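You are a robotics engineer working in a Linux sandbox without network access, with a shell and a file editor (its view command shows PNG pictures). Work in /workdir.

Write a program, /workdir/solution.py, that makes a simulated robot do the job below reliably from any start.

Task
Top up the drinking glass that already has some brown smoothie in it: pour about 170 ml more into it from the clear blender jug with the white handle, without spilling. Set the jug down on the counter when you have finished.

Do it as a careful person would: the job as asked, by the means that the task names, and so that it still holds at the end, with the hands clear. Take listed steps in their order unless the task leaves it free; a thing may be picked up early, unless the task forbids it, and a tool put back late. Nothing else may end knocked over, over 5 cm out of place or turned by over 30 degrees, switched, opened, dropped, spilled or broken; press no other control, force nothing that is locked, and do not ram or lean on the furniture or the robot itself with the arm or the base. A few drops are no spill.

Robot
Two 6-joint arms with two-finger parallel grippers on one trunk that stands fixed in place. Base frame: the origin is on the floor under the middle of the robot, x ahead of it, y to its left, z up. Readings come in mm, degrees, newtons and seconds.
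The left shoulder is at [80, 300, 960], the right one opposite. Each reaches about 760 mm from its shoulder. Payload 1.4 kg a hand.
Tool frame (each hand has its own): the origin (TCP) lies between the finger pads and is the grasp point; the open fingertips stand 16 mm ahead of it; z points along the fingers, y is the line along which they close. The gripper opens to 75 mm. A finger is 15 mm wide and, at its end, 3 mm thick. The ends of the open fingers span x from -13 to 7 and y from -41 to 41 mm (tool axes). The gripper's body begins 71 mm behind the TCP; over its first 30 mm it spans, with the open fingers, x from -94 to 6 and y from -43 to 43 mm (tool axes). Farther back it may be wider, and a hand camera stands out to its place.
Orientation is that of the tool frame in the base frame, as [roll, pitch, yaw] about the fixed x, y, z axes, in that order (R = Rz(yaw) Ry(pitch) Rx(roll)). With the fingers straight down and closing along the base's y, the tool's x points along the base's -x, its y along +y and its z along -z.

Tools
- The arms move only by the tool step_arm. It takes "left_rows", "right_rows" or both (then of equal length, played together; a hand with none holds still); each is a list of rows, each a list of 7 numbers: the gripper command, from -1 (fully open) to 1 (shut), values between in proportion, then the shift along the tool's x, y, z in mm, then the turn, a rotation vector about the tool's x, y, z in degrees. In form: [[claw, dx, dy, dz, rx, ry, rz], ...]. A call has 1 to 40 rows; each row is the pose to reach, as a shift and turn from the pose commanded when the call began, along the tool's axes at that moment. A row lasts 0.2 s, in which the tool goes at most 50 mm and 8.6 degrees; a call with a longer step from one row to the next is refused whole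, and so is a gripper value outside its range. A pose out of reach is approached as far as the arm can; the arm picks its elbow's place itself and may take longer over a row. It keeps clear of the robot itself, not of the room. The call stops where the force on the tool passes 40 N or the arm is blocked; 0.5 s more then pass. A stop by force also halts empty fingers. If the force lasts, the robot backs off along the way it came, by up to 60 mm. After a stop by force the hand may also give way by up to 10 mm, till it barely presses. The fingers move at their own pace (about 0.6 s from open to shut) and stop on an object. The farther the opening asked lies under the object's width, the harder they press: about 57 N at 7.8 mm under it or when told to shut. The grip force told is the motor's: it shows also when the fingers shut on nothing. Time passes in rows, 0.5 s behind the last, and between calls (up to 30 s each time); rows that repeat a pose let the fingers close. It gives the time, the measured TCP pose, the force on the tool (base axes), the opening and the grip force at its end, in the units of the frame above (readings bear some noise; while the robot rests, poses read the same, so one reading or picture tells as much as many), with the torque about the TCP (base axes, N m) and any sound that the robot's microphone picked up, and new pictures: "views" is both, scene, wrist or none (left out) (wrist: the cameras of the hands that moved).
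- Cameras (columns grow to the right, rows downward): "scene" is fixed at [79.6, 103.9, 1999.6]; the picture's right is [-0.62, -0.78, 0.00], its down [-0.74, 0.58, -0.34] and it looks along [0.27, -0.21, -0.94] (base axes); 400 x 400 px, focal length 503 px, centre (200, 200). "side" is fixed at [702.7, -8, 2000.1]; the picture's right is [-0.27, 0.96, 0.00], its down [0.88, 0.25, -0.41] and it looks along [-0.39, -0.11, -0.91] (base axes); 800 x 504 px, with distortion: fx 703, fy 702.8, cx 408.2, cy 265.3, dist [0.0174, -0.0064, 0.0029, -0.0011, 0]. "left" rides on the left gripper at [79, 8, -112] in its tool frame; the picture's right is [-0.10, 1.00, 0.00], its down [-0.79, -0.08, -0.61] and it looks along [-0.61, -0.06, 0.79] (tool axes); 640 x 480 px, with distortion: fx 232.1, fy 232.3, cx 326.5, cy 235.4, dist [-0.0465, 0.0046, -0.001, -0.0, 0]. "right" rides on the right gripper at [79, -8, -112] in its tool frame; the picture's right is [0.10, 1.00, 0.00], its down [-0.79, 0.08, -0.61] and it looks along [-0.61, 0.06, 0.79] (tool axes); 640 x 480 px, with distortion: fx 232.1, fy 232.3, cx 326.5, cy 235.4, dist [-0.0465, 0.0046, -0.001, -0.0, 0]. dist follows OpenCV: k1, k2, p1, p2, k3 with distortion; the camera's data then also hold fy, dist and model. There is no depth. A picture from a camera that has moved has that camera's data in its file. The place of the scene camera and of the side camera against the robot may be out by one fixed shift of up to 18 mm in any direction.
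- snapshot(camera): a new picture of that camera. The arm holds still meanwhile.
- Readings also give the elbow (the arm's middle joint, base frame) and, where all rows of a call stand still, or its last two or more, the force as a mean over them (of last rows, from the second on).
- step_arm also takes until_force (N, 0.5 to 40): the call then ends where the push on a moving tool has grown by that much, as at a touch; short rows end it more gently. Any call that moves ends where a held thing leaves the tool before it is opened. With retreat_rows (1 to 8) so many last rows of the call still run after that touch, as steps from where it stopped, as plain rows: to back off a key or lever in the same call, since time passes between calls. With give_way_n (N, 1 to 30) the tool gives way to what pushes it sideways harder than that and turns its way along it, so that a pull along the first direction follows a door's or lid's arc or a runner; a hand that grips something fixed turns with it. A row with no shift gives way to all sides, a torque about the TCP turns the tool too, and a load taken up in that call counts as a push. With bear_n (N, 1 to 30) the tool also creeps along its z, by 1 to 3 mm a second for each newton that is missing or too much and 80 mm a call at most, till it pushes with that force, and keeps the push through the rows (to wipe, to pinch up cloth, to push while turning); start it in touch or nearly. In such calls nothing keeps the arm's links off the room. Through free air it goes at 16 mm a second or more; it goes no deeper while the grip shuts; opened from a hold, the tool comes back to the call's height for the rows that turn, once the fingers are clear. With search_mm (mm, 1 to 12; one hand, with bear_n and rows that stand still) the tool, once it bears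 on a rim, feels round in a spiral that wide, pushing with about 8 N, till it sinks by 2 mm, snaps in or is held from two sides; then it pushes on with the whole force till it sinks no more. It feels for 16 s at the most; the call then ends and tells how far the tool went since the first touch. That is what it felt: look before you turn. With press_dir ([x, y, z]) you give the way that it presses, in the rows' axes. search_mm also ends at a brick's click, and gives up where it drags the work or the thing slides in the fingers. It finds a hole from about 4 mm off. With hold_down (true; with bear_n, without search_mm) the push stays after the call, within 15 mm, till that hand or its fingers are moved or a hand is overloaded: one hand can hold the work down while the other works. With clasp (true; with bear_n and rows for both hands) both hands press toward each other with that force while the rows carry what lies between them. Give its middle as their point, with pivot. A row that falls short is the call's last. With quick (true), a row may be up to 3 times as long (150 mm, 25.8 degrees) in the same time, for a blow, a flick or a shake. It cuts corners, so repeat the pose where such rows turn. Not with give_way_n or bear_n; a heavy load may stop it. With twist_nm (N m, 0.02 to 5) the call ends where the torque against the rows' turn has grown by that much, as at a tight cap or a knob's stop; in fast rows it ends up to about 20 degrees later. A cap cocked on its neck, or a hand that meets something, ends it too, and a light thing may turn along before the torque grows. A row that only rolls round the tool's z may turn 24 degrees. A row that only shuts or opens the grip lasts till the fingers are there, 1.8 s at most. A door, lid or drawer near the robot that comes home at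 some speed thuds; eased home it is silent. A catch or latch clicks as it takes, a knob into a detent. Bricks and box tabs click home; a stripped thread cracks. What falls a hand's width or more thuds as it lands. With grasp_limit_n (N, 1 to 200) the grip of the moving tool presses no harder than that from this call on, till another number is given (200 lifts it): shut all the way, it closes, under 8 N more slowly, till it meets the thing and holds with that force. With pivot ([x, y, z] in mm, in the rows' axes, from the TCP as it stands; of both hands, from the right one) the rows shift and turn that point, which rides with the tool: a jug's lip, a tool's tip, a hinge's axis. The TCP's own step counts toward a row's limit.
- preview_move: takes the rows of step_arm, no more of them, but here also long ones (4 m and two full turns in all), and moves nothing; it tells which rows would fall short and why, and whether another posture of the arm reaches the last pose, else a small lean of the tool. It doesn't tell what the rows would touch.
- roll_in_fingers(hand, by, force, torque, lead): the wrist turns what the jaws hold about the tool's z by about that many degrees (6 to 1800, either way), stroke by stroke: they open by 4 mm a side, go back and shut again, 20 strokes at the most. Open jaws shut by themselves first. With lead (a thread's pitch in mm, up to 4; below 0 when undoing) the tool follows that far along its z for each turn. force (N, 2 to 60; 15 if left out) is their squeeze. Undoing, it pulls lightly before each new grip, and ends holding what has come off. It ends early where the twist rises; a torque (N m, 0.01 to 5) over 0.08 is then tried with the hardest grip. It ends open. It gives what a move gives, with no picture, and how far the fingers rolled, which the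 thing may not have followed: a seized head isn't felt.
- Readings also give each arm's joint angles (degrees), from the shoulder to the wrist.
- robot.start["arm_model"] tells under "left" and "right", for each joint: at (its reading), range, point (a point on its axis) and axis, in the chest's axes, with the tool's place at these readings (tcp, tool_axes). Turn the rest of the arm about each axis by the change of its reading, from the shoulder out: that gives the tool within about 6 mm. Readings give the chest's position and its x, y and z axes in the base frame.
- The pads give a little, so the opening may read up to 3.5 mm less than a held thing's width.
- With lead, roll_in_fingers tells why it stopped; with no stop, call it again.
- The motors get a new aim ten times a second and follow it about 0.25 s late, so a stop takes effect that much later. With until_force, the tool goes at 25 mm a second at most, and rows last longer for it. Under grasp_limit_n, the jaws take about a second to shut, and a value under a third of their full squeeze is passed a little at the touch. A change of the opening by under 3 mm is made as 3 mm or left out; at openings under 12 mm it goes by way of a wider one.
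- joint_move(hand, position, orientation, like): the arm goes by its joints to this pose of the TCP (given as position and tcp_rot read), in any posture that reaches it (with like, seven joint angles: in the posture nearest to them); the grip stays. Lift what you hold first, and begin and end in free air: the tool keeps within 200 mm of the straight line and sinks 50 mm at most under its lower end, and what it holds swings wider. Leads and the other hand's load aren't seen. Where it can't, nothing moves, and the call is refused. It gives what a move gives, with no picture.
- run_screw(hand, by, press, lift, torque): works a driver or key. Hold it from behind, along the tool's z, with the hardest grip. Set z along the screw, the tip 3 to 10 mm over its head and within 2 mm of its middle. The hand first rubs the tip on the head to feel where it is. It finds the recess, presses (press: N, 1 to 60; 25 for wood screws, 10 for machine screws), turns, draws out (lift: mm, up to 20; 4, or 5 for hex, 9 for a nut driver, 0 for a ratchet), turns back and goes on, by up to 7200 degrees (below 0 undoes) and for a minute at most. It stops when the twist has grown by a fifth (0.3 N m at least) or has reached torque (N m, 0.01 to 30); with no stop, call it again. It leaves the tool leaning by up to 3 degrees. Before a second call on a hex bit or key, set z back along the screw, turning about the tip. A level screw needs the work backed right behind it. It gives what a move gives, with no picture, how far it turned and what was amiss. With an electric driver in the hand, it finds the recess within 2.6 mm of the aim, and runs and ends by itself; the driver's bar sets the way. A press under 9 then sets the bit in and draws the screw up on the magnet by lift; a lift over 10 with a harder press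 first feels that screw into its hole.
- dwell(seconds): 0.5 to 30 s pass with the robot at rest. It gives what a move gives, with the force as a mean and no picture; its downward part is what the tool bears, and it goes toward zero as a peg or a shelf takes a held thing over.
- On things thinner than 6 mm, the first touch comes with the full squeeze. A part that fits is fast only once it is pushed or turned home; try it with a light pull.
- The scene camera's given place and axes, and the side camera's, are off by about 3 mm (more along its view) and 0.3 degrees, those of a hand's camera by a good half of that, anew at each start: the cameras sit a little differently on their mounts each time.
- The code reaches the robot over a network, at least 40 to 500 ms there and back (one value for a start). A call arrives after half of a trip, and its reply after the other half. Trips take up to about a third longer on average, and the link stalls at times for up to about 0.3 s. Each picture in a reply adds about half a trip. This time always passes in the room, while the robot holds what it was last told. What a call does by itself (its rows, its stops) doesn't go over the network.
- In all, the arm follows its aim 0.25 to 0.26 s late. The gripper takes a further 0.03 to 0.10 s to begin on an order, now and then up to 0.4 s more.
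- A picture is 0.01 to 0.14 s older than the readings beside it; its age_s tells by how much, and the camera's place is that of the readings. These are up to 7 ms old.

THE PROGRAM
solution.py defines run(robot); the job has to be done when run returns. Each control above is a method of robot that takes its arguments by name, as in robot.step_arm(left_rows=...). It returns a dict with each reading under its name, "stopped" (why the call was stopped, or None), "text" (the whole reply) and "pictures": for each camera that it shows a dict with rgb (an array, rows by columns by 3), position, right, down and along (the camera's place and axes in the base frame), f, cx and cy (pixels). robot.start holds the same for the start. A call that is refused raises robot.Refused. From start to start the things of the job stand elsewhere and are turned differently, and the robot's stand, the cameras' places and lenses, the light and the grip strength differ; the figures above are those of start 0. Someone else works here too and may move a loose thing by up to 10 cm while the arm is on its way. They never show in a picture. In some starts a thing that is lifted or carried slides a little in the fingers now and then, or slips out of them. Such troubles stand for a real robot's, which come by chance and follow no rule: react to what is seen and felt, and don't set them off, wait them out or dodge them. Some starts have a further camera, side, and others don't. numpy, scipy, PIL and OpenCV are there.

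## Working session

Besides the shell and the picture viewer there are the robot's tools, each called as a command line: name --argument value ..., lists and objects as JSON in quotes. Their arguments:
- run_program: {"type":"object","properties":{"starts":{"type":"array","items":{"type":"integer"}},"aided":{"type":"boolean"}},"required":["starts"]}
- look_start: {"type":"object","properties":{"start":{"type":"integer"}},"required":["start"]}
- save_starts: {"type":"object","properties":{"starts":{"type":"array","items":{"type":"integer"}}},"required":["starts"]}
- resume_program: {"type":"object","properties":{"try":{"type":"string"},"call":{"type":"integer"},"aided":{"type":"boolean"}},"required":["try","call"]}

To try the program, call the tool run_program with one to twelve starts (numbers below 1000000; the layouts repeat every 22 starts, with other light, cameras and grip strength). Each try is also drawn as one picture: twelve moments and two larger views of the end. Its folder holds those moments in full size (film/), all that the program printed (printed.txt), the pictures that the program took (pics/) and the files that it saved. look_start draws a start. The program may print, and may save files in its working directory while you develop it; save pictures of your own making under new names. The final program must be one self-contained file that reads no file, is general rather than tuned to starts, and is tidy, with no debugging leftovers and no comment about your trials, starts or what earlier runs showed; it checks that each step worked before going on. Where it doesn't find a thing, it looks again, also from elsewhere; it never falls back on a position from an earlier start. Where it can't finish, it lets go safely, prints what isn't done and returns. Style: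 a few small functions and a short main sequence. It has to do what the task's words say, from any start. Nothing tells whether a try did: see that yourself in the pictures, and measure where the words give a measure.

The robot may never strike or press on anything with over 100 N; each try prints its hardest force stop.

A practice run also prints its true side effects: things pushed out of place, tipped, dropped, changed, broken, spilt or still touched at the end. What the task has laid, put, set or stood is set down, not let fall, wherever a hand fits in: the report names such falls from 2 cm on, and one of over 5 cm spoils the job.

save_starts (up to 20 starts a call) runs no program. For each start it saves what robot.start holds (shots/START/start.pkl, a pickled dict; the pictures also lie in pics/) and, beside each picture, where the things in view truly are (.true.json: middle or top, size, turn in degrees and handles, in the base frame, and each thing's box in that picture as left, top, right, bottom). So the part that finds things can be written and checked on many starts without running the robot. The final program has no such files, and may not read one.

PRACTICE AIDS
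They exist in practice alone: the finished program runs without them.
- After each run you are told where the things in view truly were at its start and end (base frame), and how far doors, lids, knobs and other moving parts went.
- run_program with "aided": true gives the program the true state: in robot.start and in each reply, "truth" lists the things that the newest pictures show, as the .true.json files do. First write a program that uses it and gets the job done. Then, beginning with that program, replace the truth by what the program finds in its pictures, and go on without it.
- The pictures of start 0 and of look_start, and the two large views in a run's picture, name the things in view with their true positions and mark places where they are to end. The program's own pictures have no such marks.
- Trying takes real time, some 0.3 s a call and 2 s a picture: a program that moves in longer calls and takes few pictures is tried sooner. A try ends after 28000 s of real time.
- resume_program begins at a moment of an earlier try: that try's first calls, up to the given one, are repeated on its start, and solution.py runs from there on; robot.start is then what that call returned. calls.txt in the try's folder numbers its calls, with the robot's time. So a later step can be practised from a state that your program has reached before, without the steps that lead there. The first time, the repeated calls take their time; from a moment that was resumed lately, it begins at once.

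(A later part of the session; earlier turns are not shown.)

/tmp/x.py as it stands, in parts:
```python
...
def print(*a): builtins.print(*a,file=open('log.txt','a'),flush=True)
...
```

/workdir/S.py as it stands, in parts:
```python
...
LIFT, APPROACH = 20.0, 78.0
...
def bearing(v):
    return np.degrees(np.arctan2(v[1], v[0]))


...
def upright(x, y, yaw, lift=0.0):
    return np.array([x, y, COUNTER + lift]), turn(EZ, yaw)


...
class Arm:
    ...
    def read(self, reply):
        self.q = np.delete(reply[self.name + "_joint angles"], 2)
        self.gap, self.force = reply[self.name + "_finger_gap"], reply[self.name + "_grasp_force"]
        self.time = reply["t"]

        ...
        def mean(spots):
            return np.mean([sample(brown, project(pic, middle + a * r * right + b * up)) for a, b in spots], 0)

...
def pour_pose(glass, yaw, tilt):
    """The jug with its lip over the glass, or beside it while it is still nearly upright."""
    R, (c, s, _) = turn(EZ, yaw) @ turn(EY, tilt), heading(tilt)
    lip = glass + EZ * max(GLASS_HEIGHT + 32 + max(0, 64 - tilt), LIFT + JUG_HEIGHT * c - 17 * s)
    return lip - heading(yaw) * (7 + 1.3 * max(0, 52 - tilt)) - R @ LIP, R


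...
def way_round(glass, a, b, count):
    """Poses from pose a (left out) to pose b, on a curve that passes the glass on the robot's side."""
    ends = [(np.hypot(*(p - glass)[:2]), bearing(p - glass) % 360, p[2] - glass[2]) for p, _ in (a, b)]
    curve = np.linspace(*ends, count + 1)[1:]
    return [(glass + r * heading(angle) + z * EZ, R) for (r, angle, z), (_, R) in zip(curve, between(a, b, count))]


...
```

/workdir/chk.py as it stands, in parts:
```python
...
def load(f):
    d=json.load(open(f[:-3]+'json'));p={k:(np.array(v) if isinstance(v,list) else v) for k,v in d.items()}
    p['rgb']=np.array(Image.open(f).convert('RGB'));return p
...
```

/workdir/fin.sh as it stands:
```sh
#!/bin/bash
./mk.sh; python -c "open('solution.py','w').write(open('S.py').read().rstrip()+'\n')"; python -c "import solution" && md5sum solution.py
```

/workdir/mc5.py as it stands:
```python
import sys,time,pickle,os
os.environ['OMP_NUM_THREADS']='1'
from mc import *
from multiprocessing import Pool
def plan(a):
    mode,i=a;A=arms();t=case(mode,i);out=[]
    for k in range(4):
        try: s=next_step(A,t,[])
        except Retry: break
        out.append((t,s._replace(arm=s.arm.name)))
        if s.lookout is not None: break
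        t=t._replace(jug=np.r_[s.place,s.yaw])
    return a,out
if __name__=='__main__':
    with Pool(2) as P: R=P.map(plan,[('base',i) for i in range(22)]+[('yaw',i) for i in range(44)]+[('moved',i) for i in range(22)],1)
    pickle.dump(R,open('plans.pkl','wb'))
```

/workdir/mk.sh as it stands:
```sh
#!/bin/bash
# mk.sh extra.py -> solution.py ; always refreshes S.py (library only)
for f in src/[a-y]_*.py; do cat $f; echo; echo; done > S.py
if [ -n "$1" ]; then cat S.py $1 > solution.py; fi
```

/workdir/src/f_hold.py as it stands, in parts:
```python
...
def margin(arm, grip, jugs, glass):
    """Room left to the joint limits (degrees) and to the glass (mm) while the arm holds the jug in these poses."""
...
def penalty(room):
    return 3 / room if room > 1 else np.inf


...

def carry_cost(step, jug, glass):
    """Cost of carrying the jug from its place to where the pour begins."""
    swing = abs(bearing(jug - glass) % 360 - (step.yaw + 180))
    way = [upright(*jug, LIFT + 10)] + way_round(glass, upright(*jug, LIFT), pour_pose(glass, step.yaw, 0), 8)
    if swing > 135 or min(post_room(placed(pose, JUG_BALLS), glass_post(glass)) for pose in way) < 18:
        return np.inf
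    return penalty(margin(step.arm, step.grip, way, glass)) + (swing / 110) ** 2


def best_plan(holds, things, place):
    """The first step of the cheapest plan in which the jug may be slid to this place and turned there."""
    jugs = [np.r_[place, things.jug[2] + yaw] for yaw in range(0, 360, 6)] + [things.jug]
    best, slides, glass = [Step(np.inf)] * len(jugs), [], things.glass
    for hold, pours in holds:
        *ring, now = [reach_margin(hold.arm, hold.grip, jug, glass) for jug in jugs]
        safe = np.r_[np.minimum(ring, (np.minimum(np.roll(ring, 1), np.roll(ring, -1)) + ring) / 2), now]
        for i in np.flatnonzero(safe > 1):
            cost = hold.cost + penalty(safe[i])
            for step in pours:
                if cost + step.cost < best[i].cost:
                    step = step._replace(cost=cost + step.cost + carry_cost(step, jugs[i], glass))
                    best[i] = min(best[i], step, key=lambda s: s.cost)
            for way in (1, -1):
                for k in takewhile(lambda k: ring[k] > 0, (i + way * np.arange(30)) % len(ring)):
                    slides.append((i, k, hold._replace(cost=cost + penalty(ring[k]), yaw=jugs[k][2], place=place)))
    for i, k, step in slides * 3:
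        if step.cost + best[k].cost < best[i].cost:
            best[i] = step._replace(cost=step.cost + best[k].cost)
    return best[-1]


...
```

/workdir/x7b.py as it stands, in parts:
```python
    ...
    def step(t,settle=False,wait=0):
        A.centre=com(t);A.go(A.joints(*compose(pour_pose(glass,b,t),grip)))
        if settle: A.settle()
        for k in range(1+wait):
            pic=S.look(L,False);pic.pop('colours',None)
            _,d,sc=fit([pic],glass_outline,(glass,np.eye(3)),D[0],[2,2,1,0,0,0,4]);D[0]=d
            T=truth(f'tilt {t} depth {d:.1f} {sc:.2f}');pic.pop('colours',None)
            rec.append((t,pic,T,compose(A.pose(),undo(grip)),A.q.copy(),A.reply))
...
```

run_program --starts '[142407,873536,270517,254635,601951,683748,656557,693079,682454,390475,373318,292904]'

```text
start 142407: the program ran to its end; ended at 231 s after 346 calls; force stops 0; side effects: none; picture: runs/061_start142407/film.png
truly, at the start (base frame, mm): blender jug middle [455.0, -89.0, 1063.0], turned -155.0 degrees; patterned glass middle [515.0, 88.0, 997.0], turned -16.0 degrees; top left drawer middle [574.0, 395.0, 813.0], slid to 0.0 (shut 0.0, open 475.0); blender speed dial middle [597.0, 550.0, 993.0], turned to 0.0 degrees (shut 0.0, open 135.0); spinach leaf middle [643.0, -463.0, 960.0], turned -101.0 degrees; spinach leaf middle [656.0, -586.0, 958.0], turned -124.0 degrees
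truly, at the end (base frame, mm): blender jug middle [439.0, -72.0, 1063.0], turned -101.0 degrees; patterned glass middle [515.0, 88.0, 997.0], turned -16.0 degrees; pulse button middle [603.0, 490.0, 986.0], slid to -0.0 (shut 0.0, open 4.0)
truly, parts that move: top left drawer slides from 0 (shut) to 475 (open) mm: 0 at the start, 0 to 0 on the way, 0 at the end; blender speed dial turns from 0 (shut) to 135 (open) degrees: 0 at the start, 0 to 0 on the way, 0 at the end; pulse button slides from 0 (shut) to 4 (open) mm: -0 at the start, -0 to -0 on the way, -0 at the end; kitchen light dimmer knob turns from 0 (shut) to 270 (open) degrees: 270 at the start, 270 to 270 on the way, 270 at the end; drive coupling turns from 0 (shut) to 360 (open) degrees: 0 at the start, 0 to 0 on the way, 0 at the end
Done: about 172 ml poured into the glass, and the jug stands on the counter.

start 873536: the program ran to its end; ended at 283 s after 287 calls; force stops 0; side effects: none; picture: runs/061_start873536/film.png
truly, at the start (base frame, mm): blender jug middle [522.0, -184.0, 1063.0], turned -27.0 degrees; patterned glass middle [685.0, 74.0, 997.0], turned 33.0 degrees; top left drawer middle [624.0, 345.0, 813.0], slid to 0.0 (shut 0.0, open 475.0); blender speed dial middle [647.0, 500.0, 993.0], turned to 0.0 degrees (shut 0.0, open 135.0)
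truly, at the end (base frame, mm): blender jug middle [513.0, -211.0, 1063.0], turned 10.0 degrees; patterned glass middle [685.0, 74.0, 997.0], turned 33.0 degrees
truly, parts that move: top left drawer slides from 0 (shut) to 475 (open) mm: 0 at the start, 0 to 0 on the way, 0 at the end; blender speed dial turns from 0 (shut) to 135 (open) degrees: 0 at the start, 0 to 0 on the way, 0 at the end; pulse button slides from 0 (shut) to 4 (open) mm: -0 at the start, -0 to -0 on the way, -0 at the end
Done: about 157 ml poured into the glass, and the jug stands on the counter.

start 270517: the program ran to its end; ended at 254 s after 371 calls; force stops 0; side effects: none; picture: runs/061_start270517/film.png
truly, at the start (base frame, mm): blender jug middle [640.0, -109.0, 1063.0], turned -102.0 degrees; patterned glass middle [597.0, 157.0, 997.0], turned -31.0 degrees; right counter cupboard door middle [527.0, -279.0, 530.0], turned to 0.0 degrees (shut 0.0, open 108.0)
truly, at the end (base frame, mm): blender jug middle [598.0, -104.0, 1063.0], turned -104.0 degrees; patterned glass middle [597.0, 157.0, 997.0], turned -31.0 degrees
truly, parts that move: right counter cupboard door turns from 0 (shut) to 108 (open) degrees: 0 at the start, 0 to 0 on the way, 0 at the end
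Done: about 173 ml poured into the glass, and the jug stands on the counter.

start 254635: the program ran to its end; ended at 192 s after 300 calls; force stops 0; side effects: none; picture: runs/061_start254635/film.png
truly, at the start (base frame, mm): blender jug middle [583.0, -163.0, 1063.0], turned 55.0 degrees; patterned glass middle [698.0, 181.0, 997.0], turned 56.0 degrees; top left drawer middle [624.0, 445.0, 813.0], slid to 0.0 (shut 0.0, open 475.0); pulse button middle [653.0, 540.0, 986.0], slid to -0.0 (shut 0.0, open 4.0)
truly, at the end (base frame, mm): blender jug middle [574.0, -163.0, 1063.0], turned 56.0 degrees; patterned glass middle [698.0, 181.0, 997.0], turned 56.0 degrees
truly, parts that move: top left drawer slides from 0 (shut) to 475 (open) mm: 0 at the start, 0 to 0 on the way, 0 at the end; pulse button slides from 0 (shut) to 4 (open) mm: -0 at the start, -0 to -0 on the way, -0 at the end
Done: about 171 ml poured into the glass, and the jug stands on the counter.

start 601951: the program ran to its end; ended at 254 s after 329 calls; force stops 0; side effects: none; picture: runs/061_start601951/film.png
truly, at the start (base frame, mm): blender jug middle [499.0, -82.0, 1063.0], turned -173.0 degrees; patterned glass middle [642.0, 155.0, 997.0], turned -49.0 degrees; top left drawer middle [574.0, 495.0, 813.0], slid to 0.0 (shut 0.0, open 475.0); spinach leaf middle [643.0, -363.0, 960.0], turned -101.0 degrees; spinach leaf middle [656.0, -486.0, 958.0], turned -124.0 degrees; pulse button middle [603.0, 590.0, 986.0], slid to -0.0 (shut 0.0, open 4.0); dish cloth middle [465.0, -828.0, 941.0], its own corners [[350.0, -784.0, 941.0], [351.0, -785.0, 943.0], [569.0, -769.0, 943.0], [569.0, -767.0, 941.0]], 52%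 lying open
truly, at the end (base frame, mm): blender jug middle [499.0, -85.0, 1063.0], turned -175.0 degrees; patterned glass middle [642.0, 155.0, 997.0], turned -49.0 degrees; spinach leaf middle [643.0, -363.0, 960.0], turned -101.0 degrees
truly, parts that move: top left drawer slides from 0 (shut) to 475 (open) mm: 0 at the start, 0 to 0 on the way, 0 at the end; pulse button slides from 0 (shut) to 4 (open) mm: -0 at the start, -0 to -0 on the way, -0 at the end; blender speed dial turns from 0 (shut) to 135 (open) degrees: 0 at the start, 0 to 0 on the way, 0 at the end; drive coupling turns from 0 (shut) to 360 (open) degrees: 0 at the start, 0 to 0 on the way, 0 at the end
Done: about 163 ml poured into the glass, and the jug stands on the counter.

start 683748: the program ran to its end; ended at 148 s after 165 calls; force stops 0; side effects: jug tipped; spilled 5 ml or g; jug is still touched; something was spilt; picture: runs/061_start683748/film.png
truly, at the start (base frame, mm): blender jug middle [489.0, -174.0, 1063.0], turned 2.0 degrees; patterned glass middle [557.0, 82.0, 997.0], turned -6.0 degrees; top left drawer middle [624.0, 445.0, 813.0], slid to 0.0 (shut 0.0, open 475.0); pulse button middle [653.0, 540.0, 986.0], slid to -0.0 (shut 0.0, open 4.0)
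truly, at the end (base frame, mm): blender jug middle [251.0, 140.0, 938.0], turned -40.0 degrees; patterned glass middle [557.0, 82.0, 997.0], turned -6.0 degrees
truly, parts that move: top left drawer slides from 0 (shut) to 475 (open) mm: 0 at the start, 0 to 0 on the way, 0 at the end; pulse button slides from 0 (shut) to 4 (open) mm: -0 at the start, -0 to -0 on the way, -0 at the end
Looking again: the jug is not to be seen in the fingers
Not done: the jug and the glass are not both seen standing on the counter. About 0 of the 170 ml were last seen added to the glass.

start 656557: the program ran to its end; ended at 220 s after 297 calls; force stops 0; side effects: none; picture: runs/061_start656557/film.png
truly, at the start (base frame, mm): blender jug middle [435.0, -259.0, 1063.0], turned -4.0 degrees; patterned glass middle [638.0, 80.0, 997.0], turned -23.0 degrees; pulse button middle [603.0, 490.0, 986.0], slid to -0.0 (shut 0.0, open 4.0); top left drawer middle [574.0, 395.0, 813.0], slid to 0.0 (shut 0.0, open 475.0); blender speed dial middle [597.0, 550.0, 993.0], turned to 0.0 degrees (shut 0.0, open 135.0); spinach leaf middle [643.0, -463.0, 960.0], turned -101.0 degrees; blender base middle [697.0, 525.0, 1005.0], turned -90.0 degrees
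truly, at the end (base frame, mm): blender jug middle [438.0, -259.0, 1063.0], turned -5.0 degrees; patterned glass middle [638.0, 80.0, 997.0], turned -23.0 degrees; pulse button middle [603.0, 490.0, 986.0], slid to -0.0 (shut 0.0, open 4.0)
truly, parts that move: pulse button slides from 0 (shut) to 4 (open) mm: -0 at the start, -0 to -0 on the way, -0 at the end; top left drawer slides from 0 (shut) to 475 (open) mm: 0 at the start, 0 to 0 on the way, 0 at the end; blender speed dial turns from 0 (shut) to 135 (open) degrees: 0 at the start, 0 to 0 on the way, 0 at the end
Done: about 158 ml poured into the glass, and the jug stands on the counter.

start 693079: the program ran to its end; ended at 321 s after 269 calls; force stops 0; side effects: none; picture: runs/061_start693079/film.png
truly, at the start (base frame, mm): blender jug middle [560.0, -232.0, 1063.0], turned -11.0 degrees; patterned glass middle [595.0, -14.0, 997.0], turned -81.0 degrees; top left drawer middle [624.0, 445.0, 813.0], slid to 0.0 (shut 0.0, open 475.0); pulse button middle [653.0, 540.0, 986.0], slid to -0.0 (shut 0.0, open 4.0)
truly, at the end (base frame, mm): blender jug middle [565.0, -251.0, 1063.0], turned 56.0 degrees; patterned glass middle [595.0, -14.0, 997.0], turned -81.0 degrees
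truly, parts that move: top left drawer slides from 0 (shut) to 475 (open) mm: 0 at the start, 0 to 0 on the way, 0 at the end; pulse button slides from 0 (shut) to 4 (open) mm: -0 at the start, -0 to -0 on the way, -0 at the end
Done: about 169 ml poured into the glass, and the jug stands on the counter.

start 682454: the program ran to its end; ended at 281 s after 306 calls; force stops 0; side effects: none; picture: runs/061_start682454/film.png
truly, at the start (base frame, mm): blender jug middle [594.0, -164.0, 1063.0], turned -105.0 degrees; patterned glass middle [587.0, 124.0, 997.0], turned -7.0 degrees; top left drawer middle [624.0, 445.0, 813.0], slid to 0.0 (shut 0.0, open 475.0); pulse button middle [653.0, 540.0, 986.0], slid to -0.0 (shut 0.0, open 4.0)
truly, at the end (base frame, mm): blender jug middle [595.0, -163.0, 1063.0], turned -105.0 degrees; patterned glass middle [587.0, 124.0, 997.0], turned -7.0 degrees
truly, parts that move: top left drawer slides from 0 (shut) to 475 (open) mm: 0 at the start, 0 to 0 on the way, 0 at the end; pulse button slides from 0 (shut) to 4 (open) mm: -0 at the start, -0 to -0 on the way, -0 at the end; blender speed dial turns from 0 (shut) to 135 (open) degrees: 0 at the start, 0 to 0 on the way, 0 at the end; drive coupling turns from 0 (shut) to 360 (open) degrees: 0 at the start, 0 to 0 on the way, 0 at the end
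Done: about 169 ml poured into the glass, and the jug stands on the counter.

start 390475: the program ran to its end; ended at 197 s after 304 calls; force stops 0; side effects: none; picture: runs/061_start390475/film.png
truly, at the start (base frame, mm): blender jug middle [550.0, -117.0, 1063.0], turned 7.0 degrees; patterned glass middle [524.0, 96.0, 997.0], turned -57.0 degrees; pulse button middle [603.0, 490.0, 986.0], slid to -0.0 (shut 0.0, open 4.0); top left drawer middle [574.0, 395.0, 813.0], slid to 0.0 (shut 0.0, open 475.0); blender speed dial middle [597.0, 550.0, 993.0], turned to 0.0 degrees (shut 0.0, open 135.0); spinach leaf middle [643.0, -463.0, 960.0], turned -101.0 degrees; spinach leaf middle [656.0, -586.0, 958.0], turned -124.0 degrees
truly, at the end (base frame, mm): blender jug middle [555.0, -111.0, 1063.0], turned 8.0 degrees; patterned glass middle [524.0, 96.0, 997.0], turned -57.0 degrees; pulse button middle [603.0, 490.0, 986.0], slid to -0.0 (shut 0.0, open 4.0)
truly, parts that move: pulse button slides from 0 (shut) to 4 (open) mm: -0 at the start, -0 to -0 on the way, -0 at the end; top left drawer slides from 0 (shut) to 475 (open) mm: 0 at the start, 0 to 0 on the way, 0 at the end; blender speed dial turns from 0 (shut) to 135 (open) degrees: 0 at the start, 0 to 0 on the way, 0 at the end
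Done: about 173 ml poured into the glass, and the jug stands on the counter.

start 373318: the program ran to its end; ended at 167 s after 244 calls; force stops 0; side effects: none; picture: runs/061_start373318/film.png
truly, at the start (base frame, mm): blender jug middle [451.0, -132.0, 1063.0], turned 111.0 degrees; patterned glass middle [437.0, 62.0, 997.0], turned 128.0 degrees; top left drawer middle [574.0, 445.0, 813.0], slid to 0.0 (shut 0.0, open 475.0); pulse button middle [603.0, 540.0, 986.0], slid to -0.0 (shut 0.0, open 4.0); spinach leaf middle [643.0, -413.0, 960.0], turned -101.0 degrees; blender speed dial middle [597.0, 600.0, 993.0], turned to 0.0 degrees (shut 0.0, open 135.0)
truly, at the end (base frame, mm): blender jug middle [453.0, -124.0, 1063.0], turned 111.0 degrees; patterned glass middle [437.0, 62.0, 997.0], turned 128.0 degrees
truly, parts that move: top left drawer slides from 0 (shut) to 475 (open) mm: 0 at the start, 0 to 0 on the way, 0 at the end; pulse button slides from 0 (shut) to 4 (open) mm: -0 at the start, -0 to -0 on the way, -0 at the end; blender speed dial turns from 0 (shut) to 135 (open) degrees: 0 at the start, 0 to 0 on the way, 0 at the end
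Done: about 175 ml poured into the glass, and the jug stands on the counter.

start 292904: the program ran to its end; ended at 202 s after 299 calls; force stops 0; side effects: none; picture: runs/061_start292904/film.png
truly, at the start (base frame, mm): blender jug middle [492.0, -135.0, 1063.0], turned 74.0 degrees; patterned glass middle [646.0, 254.0, 997.0], turned 111.0 degrees; top left drawer middle [624.0, 495.0, 813.0], slid to 0.0 (shut 0.0, open 475.0)
truly, at the end (base frame, mm): blender jug middle [492.0, -138.0, 1063.0], turned 71.0 degrees; patterned glass middle [646.0, 254.0, 997.0], turned 111.0 degrees
truly, parts that move: top left drawer slides from 0 (shut) to 475 (open) mm: 0 at the start, 0 to 0 on the way, 0 at the end
Done: about 175 ml poured into the glass, and the jug stands on the counter.
```

View /workdir/runs/061_start683748/film.png

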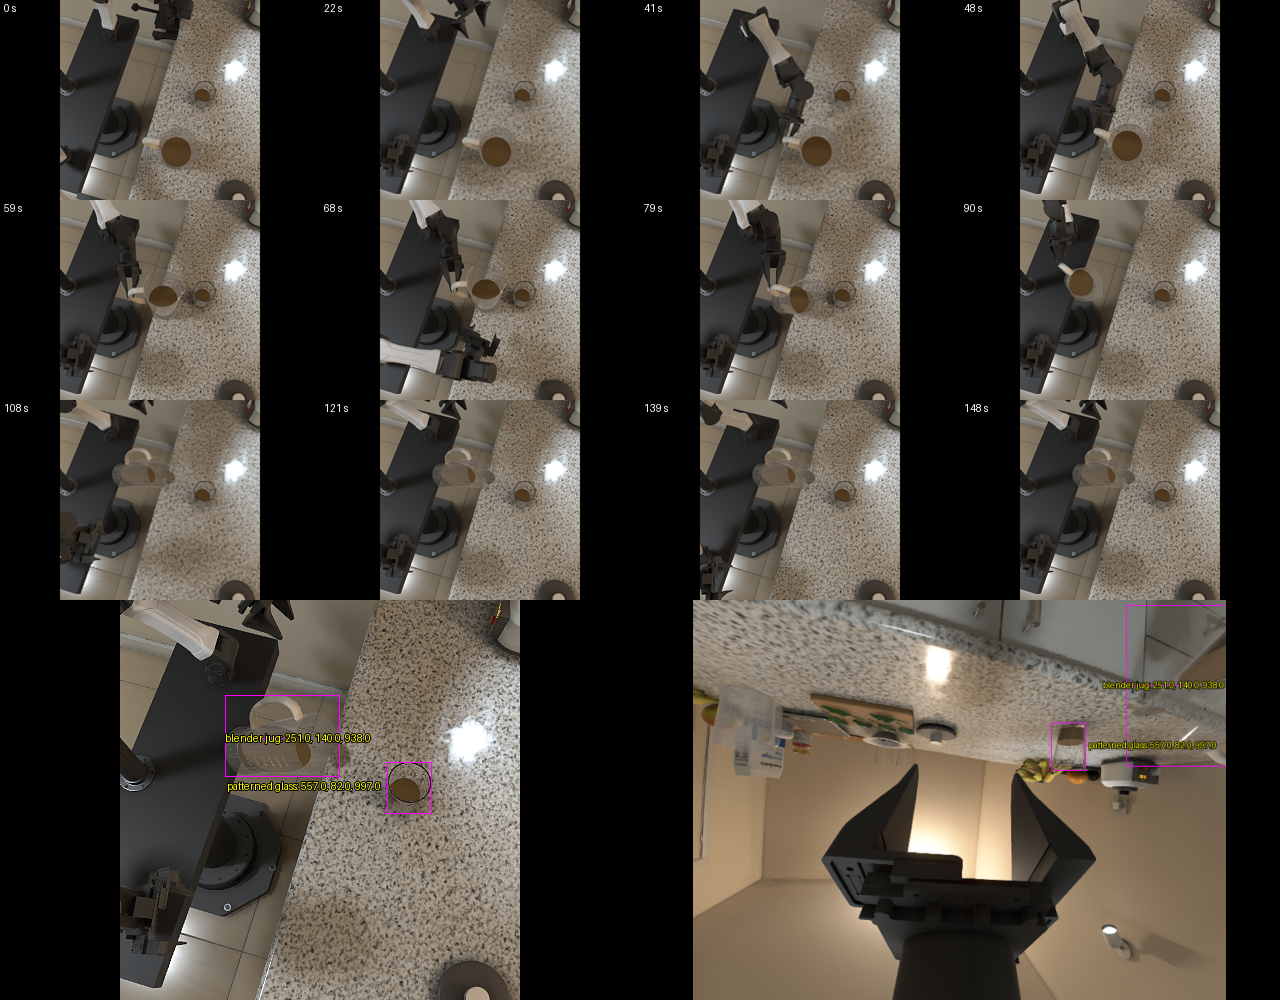

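```bash
cd /workdir; awk '{printf "%s %s %s; ",$1,$2,substr($4,1,2)}' runs/061_start683748/calls.txt; ls runs/061_start683748/pics | grep scene.png | tr '\n' ' '
```

```text
1 2.5 jo; 2 3.5 jo; 3 4.5 jo; 4 5.5 jo; 5 5.6 sn; 6 6.1 sn; 7 6.6 sn; 8 22.0 jo; 9 23.0 jo; 10 24.1 jo; 11 24.1 sn; 12 24.5 sn; 13 24.9 sn; 14 27.6 st; 15 28.7 jo; 16 29.7 jo; 17 30.4 jo; 18 31.2 jo; 19 31.2 sn; 20 32.3 jo; 21 33.0 jo; 22 33.1 sn; 23 34.0 jo; 24 34.8 jo; 25 35.6 jo; 26 36.4 jo; 27 38.1 st; 28 38.9 jo; 29 39.7 jo; 30 40.5 jo; 31 41.3 jo; 32 42.3 dw; 33 42.4 sn; 34 42.5 sn; 35 42.5 sn; 36 43.5 jo; 37 44.5 dw; 38 44.6 sn; 39 44.7 sn; 40 44.8 sn; 41 45.7 jo; 42 46.7 jo; 43 47.8 dw; 44 47.8 sn; 45 47.9 sn; 46 48.0 sn; 47 49.3 jo; 48 50.3 dw; 49 50.4 sn; 50 50.5 sn; 51 50.5 sn; 52 51.6 jo; 53 52.7 dw; 54 52.7 sn; 55 52.8 sn; 56 52.9 sn; 57 54.8 jo; 58 55.9 dw; 59 55.9 sn; 60 56.0 sn; 61 56.1 sn; 62 57.8 jo; 63 58.8 dw; 64 58.9 sn; 65 59.0 sn; 66 59.1 sn; 67 60.1 jo; 68 61.1 dw; 69 61.2 sn; 70 61.3 sn; 71 61.4 sn; 72 62.7 jo; 73 63.8 jo; 74 64.5 jo; 75 65.6 dw; 76 65.6 sn; 77 66.0 sn; 78 66.9 jo; 79 66.9 sn; 80 68.3 dw; 81 68.3 sn; 82 68.4 sn; 83 69.4 jo; 84 69.5 sn; 85 70.8 dw; 86 71.1 sn; 87 71.2 sn; 88 74.0 dw; 89 74.1 sn; 90 74.2 sn; 91 74.3 sn; 92 77.1 jo; 93 78.2 jo; 94 79.3 dw; 95 79.3 sn; 96 79.4 sn; 97 79.5 sn; 98 80.7 dw; 99 80.8 sn; 100 80.9 sn; 101 81.0 sn; 102 82.0 jo; 103 82.8 jo; 104 83.6 jo; 105 84.4 jo; 106 85.5 dw; 107 85.5 sn; 108 85.6 sn; 109 85.7 sn; 110 87.1 jo; 111 88.0 jo; 112 88.8 jo; 113 89.8 dw; 114 89.9 sn; 115 90.0 sn; 116 90.0 sn; 117 92.0 jo; 118 92.8 jo; 119 94.6 st; 120 95.5 jo; 121 97.0 jo; 122 97.9 jo; 123 98.9 jo; 124 99.8 jo; 125 100.9 jo; 126 100.9 sn; 127 101.5 sn; 128 101.9 sn; 129 106.5 jo; 130 107.5 jo; 131 108.5 jo; 132 109.6 jo; 133 110.6 jo; 134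 111.6 jo; 135 111.6 sn; 136 112.1 sn; 137 112.4 sn; 138 116.9 jo; 139 117.9 jo; 140 118.9 jo; 141 119.9 jo; 142 120.0 sn; 143 120.5 sn; 144 120.9 sn; 145 125.8 jo; 146 126.9 jo; 147 126.9 sn; 148 127.5 sn; 149 128.0 sn; 150 132.8 jo; 151 133.8 jo; 152 134.9 jo; 153 135.9 jo; 154 136.9 jo; 155 137.9 jo; 156 138.0 sn; 157 138.4 sn; 158 138.8 sn; 159 143.6 jo; 160 144.6 jo; 161 145.6 jo; 162 146.6 jo; 163 146.7 sn; 164 147.1 sn; 165 147.6 sn; 000_scene.png 008_scene.png 015_scene.png 039_scene.png 044_scene.png 050_scene.png 055_scene.png 060_scene.png 065_scene.png 070_scene.png 075_scene.png 087_scene.png 092_scene.png 096_scene.png 103_scene.png 107_scene.png 115_scene.png 122_scene.png 137_scene.png 147_scene.png 155_scene.png 161_scene.png 171_scene.png 179_scene.png 
```

```bash
cd /workdir && ./mk.sh dbg.py; python - <<'E'
from PIL import Image, ImageDraw
d='runs/061_start683748/pics/'
ns=['070','075','087','092','096','103','107','115','122','137']
M=Image.new('RGB',(5*300,2*300))
for i,n in enumerate(ns):
    m=Image.open(d+n+'_scene.png').crop((70,90,290,310)).resize((300,300));ImageDraw.Draw(m).text((3,3),n,fill=(255,255,0));M.paste(m,(i%5*300,i//5*300))
M.save('v/a.png')
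E
```

```text
(no output)
```

View /workdir/v/a.png

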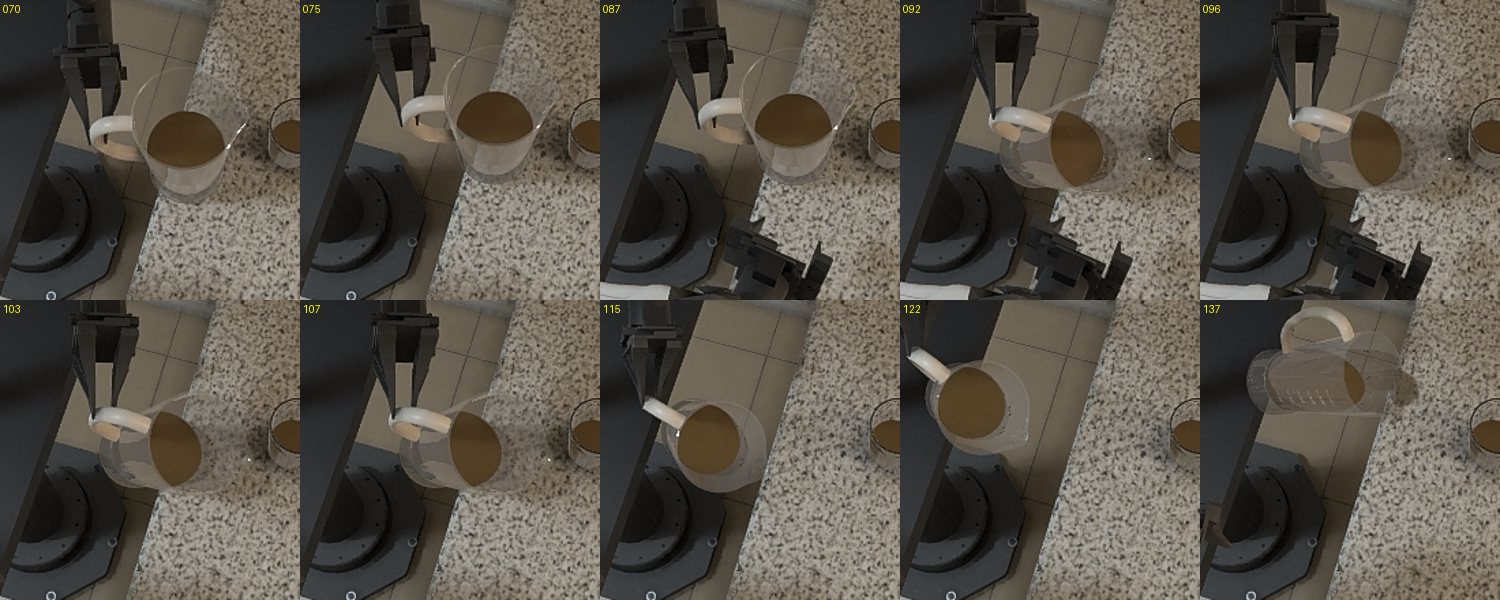

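run_program --starts '[683748]' --aided true

```text
start 683748: the program ran to its end; ended at 221 s after 370 calls; force stops 0; side effects: none; picture: runs/062_start683748/film.png
truly, at the start (base frame, mm): blender jug middle [489.0, -174.0, 1063.0], turned 2.0 degrees; patterned glass middle [557.0, 82.0, 997.0], turned -6.0 degrees; top left drawer middle [624.0, 445.0, 813.0], slid to 0.0 (shut 0.0, open 475.0); pulse button middle [653.0, 540.0, 986.0], slid to -0.0 (shut 0.0, open 4.0)
truly, at the end (base frame, mm): blender jug middle [445.0, -158.0, 1063.0], turned -40.0 degrees; patterned glass middle [557.0, 82.0, 997.0], turned -6.0 degrees
truly, parts that move: top left drawer slides from 0 (shut) to 475 (open) mm: 0 at the start, 0 to 0 on the way, 0 at the end; pulse button slides from 0 (shut) to 4 (open) mm: -0 at the start, -0 to -0 on the way, -0 at the end; blender speed dial turns from 0 (shut) to 135 (open) degrees: 0 at the start, 0 to 0 on the way, 0 at the end
```

```bash
cd /workdir && ./fin.sh; cp -r src src_bak11; cat emu.py; sed -n '/^def counter_edge/,/^def match/p' S.py | head -8; grep -vE " lip " runs/062_start683748/log.txt | cut -c1-160 | sed 's/  */ /g' | head -32; python - <<'E'
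import pickle
from mc import *
R=pickle.load(open('plans.pkl','rb'))
for key,steps in R[:22]:
    t,s=steps[-1]
    way=[upright(*t.jug)]+way_round(t.glass,upright(*t.jug,LIFT),pour_pose(t.glass,s.yaw,0),8)
    print(key[1],[f"{s.arm[0]}{'P' if s.lookout is not None else 't'}{(s.yaw+180)%360-180:.0f}({s.cost:.1f})" for t,s in steps],np.array([(p-60*Q[:,0])[0]-t.edge for p,Q in way]))
E
```

```text
03e01951c6f847e3e9f020fb90cbf897  solution.py
EM={'n':0,'done':False}
_move=Load.move
class Stop(Exception): pass
def move(s,jug,share=1.0,gain=0.5):
    _move(s,jug,share,gain);a=s.arm
    if share==1 and not EM['done']:
        EM['n']+=1
        if EM['n']==EM.setdefault('at',int(abs(a.robot.start['left_position'][0])*10)%5+3):
            EM['done']=True;rows={a.name+'_rows':[[1,0,0,0,0,0,0]]*4};w=a.weight
            a.robot.step_arm(grasp_limit_n=3,**{a.name+'_rows':[[0.1,0,0,0,0,0,0]]});a.go(a.goal);a.robot.step_arm(**rows);a.go(a.goal);print('EMU at',EM['n'],a.gap,a.force)
            a.robot.step_arm(grasp_limit_n=200,**rows);a.go(a.goal)
Load.move=move
def _run(robot):
    arms=wake(robot);things=survey(arms,None)
    for _ in range(4):
        try: p=take_step(arms,things,170)
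        except Retry as e: print('Looking again:',e)
        things=survey(arms,things)
        if EM['done']: next_step(arms,things);return
def fill_glass(*a): raise Retry('test ends')
def counter_edge(pic):
    """How far ahead of the robot the counter's pattern begins."""
    flat, ok = grain(pic)
    strength = np.ma.median(np.ma.array(abs(np.gradient(flat, axis=1)), mask=~ok)[:260, 200:600], 1).filled(0)
    return MAP[np.cumsum(strength - 0.5 * np.median(strength[150:])).argmin(), 0, 0]


def match_speckles(reference, pic, search, half=14):
5 find 3 [0.43, 0.34, 0.34] 0.46 [ 516.1 -178.3 2.2] 108.4 [562.5 74.1] 41.1 true yaw 2.0 tilt 0 [489.0, -174.0, 1063.0] [557. 82. 940.]
PLAN L+ p10 s0 POUR 20 (2.79) 
19 inspect [0.45, 0.45, 0.31, 0.3, 0.31, 0.43]
31 reach [0.49, 0.49, 0.49, 0.54, 0.54, 0.52] [ 518. -180.2 947.6] true yaw 2.0 tilt 0 [489.0, -174.0, 1063.0]
37 check [0.32] gap 16.8 [ 6.8 5.1 14.2] [-0.1 -0.2 3.4] err [-1.9 1.9 1. ] [-0.5 -1.6 0.9] 1
40 check [0.32] gap 16.8 [ 7.4 6.4 13.4] [-0.1 1.4 2.8] err [-5.6 1.8 -0.3] [-0.6 -0. 0.5] 2
43 check [32, 0.25, 0.29, 0.3] gap 16.8 [-2.1 14.6 18.6] [ 15.9 7.9 -40.4] err [-3.5 5.5 1.3] [ 0.2 0. -0.5] 16
46 check [0.3] gap 16.8 [-2. 15.1 19.1] [ 15.9 7.8 -40.3] err [-3.3 5.2 0.9] [ 0.2 -0.2 -0.5] 16
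48 check [0.3] gap 16.8 [-2. 15.1 19.1] [ 15.9 7.8 -40.3] err [-3.3 5.2 0.9] [ 0.2 -0.2 -0.5] 16
52 check [0.31] gap 16.8 [-3.4 14.3 15.9] [ 1.6 3.4 -42.9] err [-5.3 6.2 -1.6] [-0.4 1.2 -0. ] 2
Looking again: the jug has slid in the fingers
60 find 3 [0.4, 0.31, 0.31] 0.41 [ 467. -177.8 -39.7] 108.0 [562.1 74.6] 41.1 true yaw -39.0 tilt 0 [444.0, -158.0, 1063.0] [557. 82. 940.]
PLAN R- p3 s0 POUR 0 (3.02) 
74 inspect [0.43, 0.43, 0.31, 0.31, 0.29, 0.37]
86 reach [0.63, 0.62, 0.63, 0.55, 0.54, 0.55] [ 479.1 -167.2 944.3] true yaw -39.0 tilt 0 [444.0, -158.0, 1063.0]
92 check [0.29] gap 16.5 [-0.9 3. 1.7] [-2.1 2.8 -1.5] err [-1.3 8.2 0. ] [ 2.2 0.8 -1.1] 1
94 check [0.27] gap 16.5 [0.7 2.9 0.1] [-1.9 3.2 -0.8] err [-2.6 8.9 0.5] [ 2. 1.3 -0.4] 2
98 check [0.25] gap 15.4 [1.4 2.4 6.9] [-6.6 -0.2 1.1] err [-2.7 0.7 2.3] [-0.4 -0.5 -1.3] 5
100 check [0.27] gap 15.4 [0.8 3.7 6.9] [-5.9 0.3 1.7] err [-2.3 3.1 1.4] [ 0.3 -0.1 -0.5] 1
102 check [0.25] gap 15.4 [-0.3 5. 6.4] [-6.5 1. 1.9] err [-2.5 2.2 1.8] [-0.1 0.3 0.2] 1
104 check [0.23] gap 15.4 [-0.7 5. 7.3] [-7.7 1.3 2. ] err [-4.6 -0.6 0.5] [-1. 0.9 -0. ] 1
107 check [0.25] gap 15.4 [0. 5.8 8.2] [-7.2 0.9 2.3] err [-4.5 -0.3 0.1] [-0.4 0.6 -0. ] 1
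109 check [0.25] gap 15.4 [-0. 6.1 9. ] [-8.1 1.5 3.6] err [-3.6 -2.4 -0.4] [-1.7 1. 1.4] 1
111 check [0.22, 0.23, 0.22] gap 15.4 [0.6 7.2 8.6] [-7.7 1.5 4.3] err [-3. -1.3 -0.1] [-1.3 0.6 2.4] 2
140 POUR brim 67.0 have 98 goal 272
170 check [0.23] gap 15.4 [3.1 6.2 1. ] [-5.5 -0.8 3.1] err [-1.7 0.2 5.1] [-0.8 -0.7 2.2] 67
172 check [0.23] gap 15.4 [2.5 4.5 1.9] [-4.8 -1.4 3.9] err [-0.6 8.2 3.2] [ 1. -1. 2.8] 57
174 check [0.2, 0.19, 0.17] gap 15.4 [2.3 5.7 0.3] [-4.9 -0.2 2.8] err [-3.5 6.2 5.2] [ 0.9 -0.1 1.9] 49
177 check [0.22] gap 15.4 [2.8 6.2 3.8] [-8.9 -0.6 1.5] err [ -5.1 -11.8 3.4] [-3.6 0.1 0.3] 37
179 check [0.24] gap 15.4 [1.7 5.9 4.1] [-8.2 -0.7 1.6] err [-3.7 -6.1 1.9] [-1.6 -0.4 0.1] 29
182 check [0.25] gap 15.4 [2.2 6.5 4.8] [-11.8 -0.1 3.6] err [-3.7 -6.2 1.9] [-1.9 -0.4 0.2] 20
184 check [0.26] gap 15.4 [2. 5.2 5.1] [-11.3 -0.1 2.6] err [-5. -6.9 0.5] [-1.8 0.2 -1. ] 10
0 ['rP90(2.2)'] [133. 130. 126. 123. 120. 117. 113. 110. 107.]
1 ['lt-89(4.9)', 'rP0(2.8)'] [ 99.  66.  36.  12.  -7. -20. -28. -29. -25.]
2 ['rP100(2.5)'] [130. 142. 154. 164. 173. 181. 188. 193. 197.]
3 ['rP80(2.1)'] [159. 155. 151. 147. 144. 140. 137. 133. 131.]
4 ['lt15(4.5)', 'lP20(3.2)'] [108.  94.  84.  79.  78.  80.  86.  96. 108.]
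5 ['lt-108(5.1)', 'lP-50(3.8)'] [113.  41. -18. -59. -82. -87. -75. -51. -18.]
6 ['rP10(3.5)'] [181. 123.  70.  22. -17. -46. -65. -73. -69.]
7 ['lP30(3.3)'] [184. 161. 143. 130. 122. 119. 121. 127. 136.]
8 ['rt55(4.2)', 'lP30(2.9)'] [96. 74. 56. 43. 33. 28. 27. 29. 34.]
9 ['lP-50(3.7)'] [202. 161. 133. 117. 112. 118. 132. 153. 177.]
10 ['lP20(2.8)'] [ 76.  47.  22.   3. -12. -21. -25. -25. -20.]
11 ['lP30(2.8)'] [ 72.  63.  59.  60.  65.  75.  89. 106. 126.]
12 ['lP30(3.1)'] [203. 156. 113.  74.  42.  17.  -1. -11. -15.]
13 ['rt49(3.6)', 'rP80(2.1)'] [167. 167. 167. 168. 169. 171. 173. 176. 179.]
14 ['rP0(3.7)'] [223. 152.  91.  42.   7. -15. -23. -18.  -3.]
15 ['rP90(2.1)'] [176. 170. 163. 158. 152. 147. 142. 137. 133.]
16 ['lP40(3.1)'] [ 98.  93.  90.  90.  93.  99. 108. 118. 131.]
17 ['rP80(2.0)'] [127. 122. 117. 113. 109. 105. 101.  98.  96.]
18 ['lP30(3.2)'] [103.  81.  66.  56.  52.  53.  59.  69.  84.]
19 ['lP20(3.0)'] [187. 148. 111.  78.  50.  28.  11.   1.  -3.]
20 ['lP40(2.9)'] [121.  93.  71.  56.  46.  43.  45.  53.  65.]
21 ['rt52(4.0)', 'lP30(2.7)'] [130. 113. 101.  93.  90.  91.  95. 104. 115.]
```

```bash
cd /workdir && python - <<'E'
def sub(f,a,b):
    s=open(f).read(); assert s.count(a)==1,(f,a,s.count(a)); open(f,'w').write(s.replace(a,b))
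f='src/f_hold.py'
sub(f,'''def carry_cost(step, jug, glass):
    """Cost of carrying the jug from its place to where the pour begins."""
    swing = abs(bearing(jug - glass) % 360 - (step.yaw + 180))
''','''def carry_cost(step, jug, glass, edge):
    """Cost of carrying the jug to where the pour begins. Should it slip, there ought to be counter under it."""
    swing = abs(bearing(jug - glass) % 360 - (step.yaw + 180))
''')
sub(f,'''    return penalty(margin(step.arm, step.grip, way, glass)) + (swing / 110) ** 2
''','''    overhang = [max(0, edge + 50 - (p - 60 * R[:, 0])[0]) for p, R in way]
    risk = (np.mean(overhang) + overhang[-1]) / 40
    return penalty(margin(step.arm, step.grip, way, glass)) + (swing / 110) ** 2 + risk
''')
sub(f,'carry_cost(step, jugs[i], glass))','carry_cost(step, jugs[i], glass, things.edge))')
E
./mk.sh; cat > mc8.py <<'E'
import sys,time,pickle,os
os.environ['OMP_NUM_THREADS']='1'
from mc5 import *
def timed(a):
    c=time.process_time();r=plan(a);return r,time.process_time()-c
if __name__=='__main__':
    with Pool(2) as P: R=P.map(timed,[(sys.argv[1],i) for i in eval(sys.argv[2])],1)
    for (key,steps),c in R:
        if not steps: print(key,'FAIL');continue
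        t,s=steps[-1]
        way=[upright(*t.jug)]+way_round(t.glass,upright(*t.jug,LIFT),pour_pose(t.glass,s.yaw,0),8)
        print(key[1],f'{c:.0f}s',*[f"{s.arm[0]}{'P' if s.lookout is not None else 't'}{(s.yaw+180)%360-180:.0f}({s.cost:.1f})"+('' if s.place is None else str(s.place-t.jug[:2])) for t,s in steps],np.array([(p-60*Q[:,0])[0]-t.edge for p,Q in way])[::2])
E
python mc8.py base "range(22)"
```

```text
0 4s rP90(2.2) [133. 126. 120. 113. 107.]
1 15s lt-125(6.0)[0. 0.] lP-60(4.0) [135.  46.  10.  27.  80.]
2 11s rP100(2.5) [130. 154. 173. 188. 197.]
3 12s rP80(2.1) [159. 151. 144. 137. 131.]
4 10s lt15(4.5)[0. 0.] lP20(3.2) [108.  84.  78.  86. 108.]
5 13s rt-36(8.7)[0. 0.] lt24(7.0)[ 0. 50.] lP50(5.6) [100.  52.  16.  -7. -18.]
6 10s rt-10(4.8)[0. 0.] lP80(3.0) [100.  84.  80.  86. 101.]
7 5s lP30(3.3) [184. 143. 122. 121. 136.]
8 15s rt55(4.2)[0. 0.] lP40(2.9) [96. 68. 53. 49. 55.]
9 6s lP-50(3.7) [202. 133. 112. 132. 177.]
10 22s lt56(3.8)[0. 0.] rP90(2.3) [102. 124. 143. 161. 177.]
11 6s lP30(2.8) [ 72.  59.  65.  89. 126.]
12 6s lP50(3.7) [203. 135.  82.  47.  32.]
13 10s rt49(3.6)[0. 0.] rP80(2.1) [167. 167. 169. 173. 179.]
14 17s rt-15(5.1)[-60.  50.] lP50(3.3) [89. 66. 56. 59. 72.]
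15 3s rP90(2.1) [176. 163. 152. 142. 133.]
16 6s lP40(3.1) [ 98.  90.  93. 108. 131.]
17 6s rP80(2.0) [127. 117. 109. 101.  96.]
18 8s lP30(3.2) [103.  66.  52.  59.  84.]
19 6s lP50(3.2) [187. 139. 100.  73.  59.]
20 8s lP40(2.9) [121.  71.  46.  45.  65.]
21 13s rt52(4.0)[0. 0.] lP30(2.7) [130. 101.  90.  95. 115.]
```

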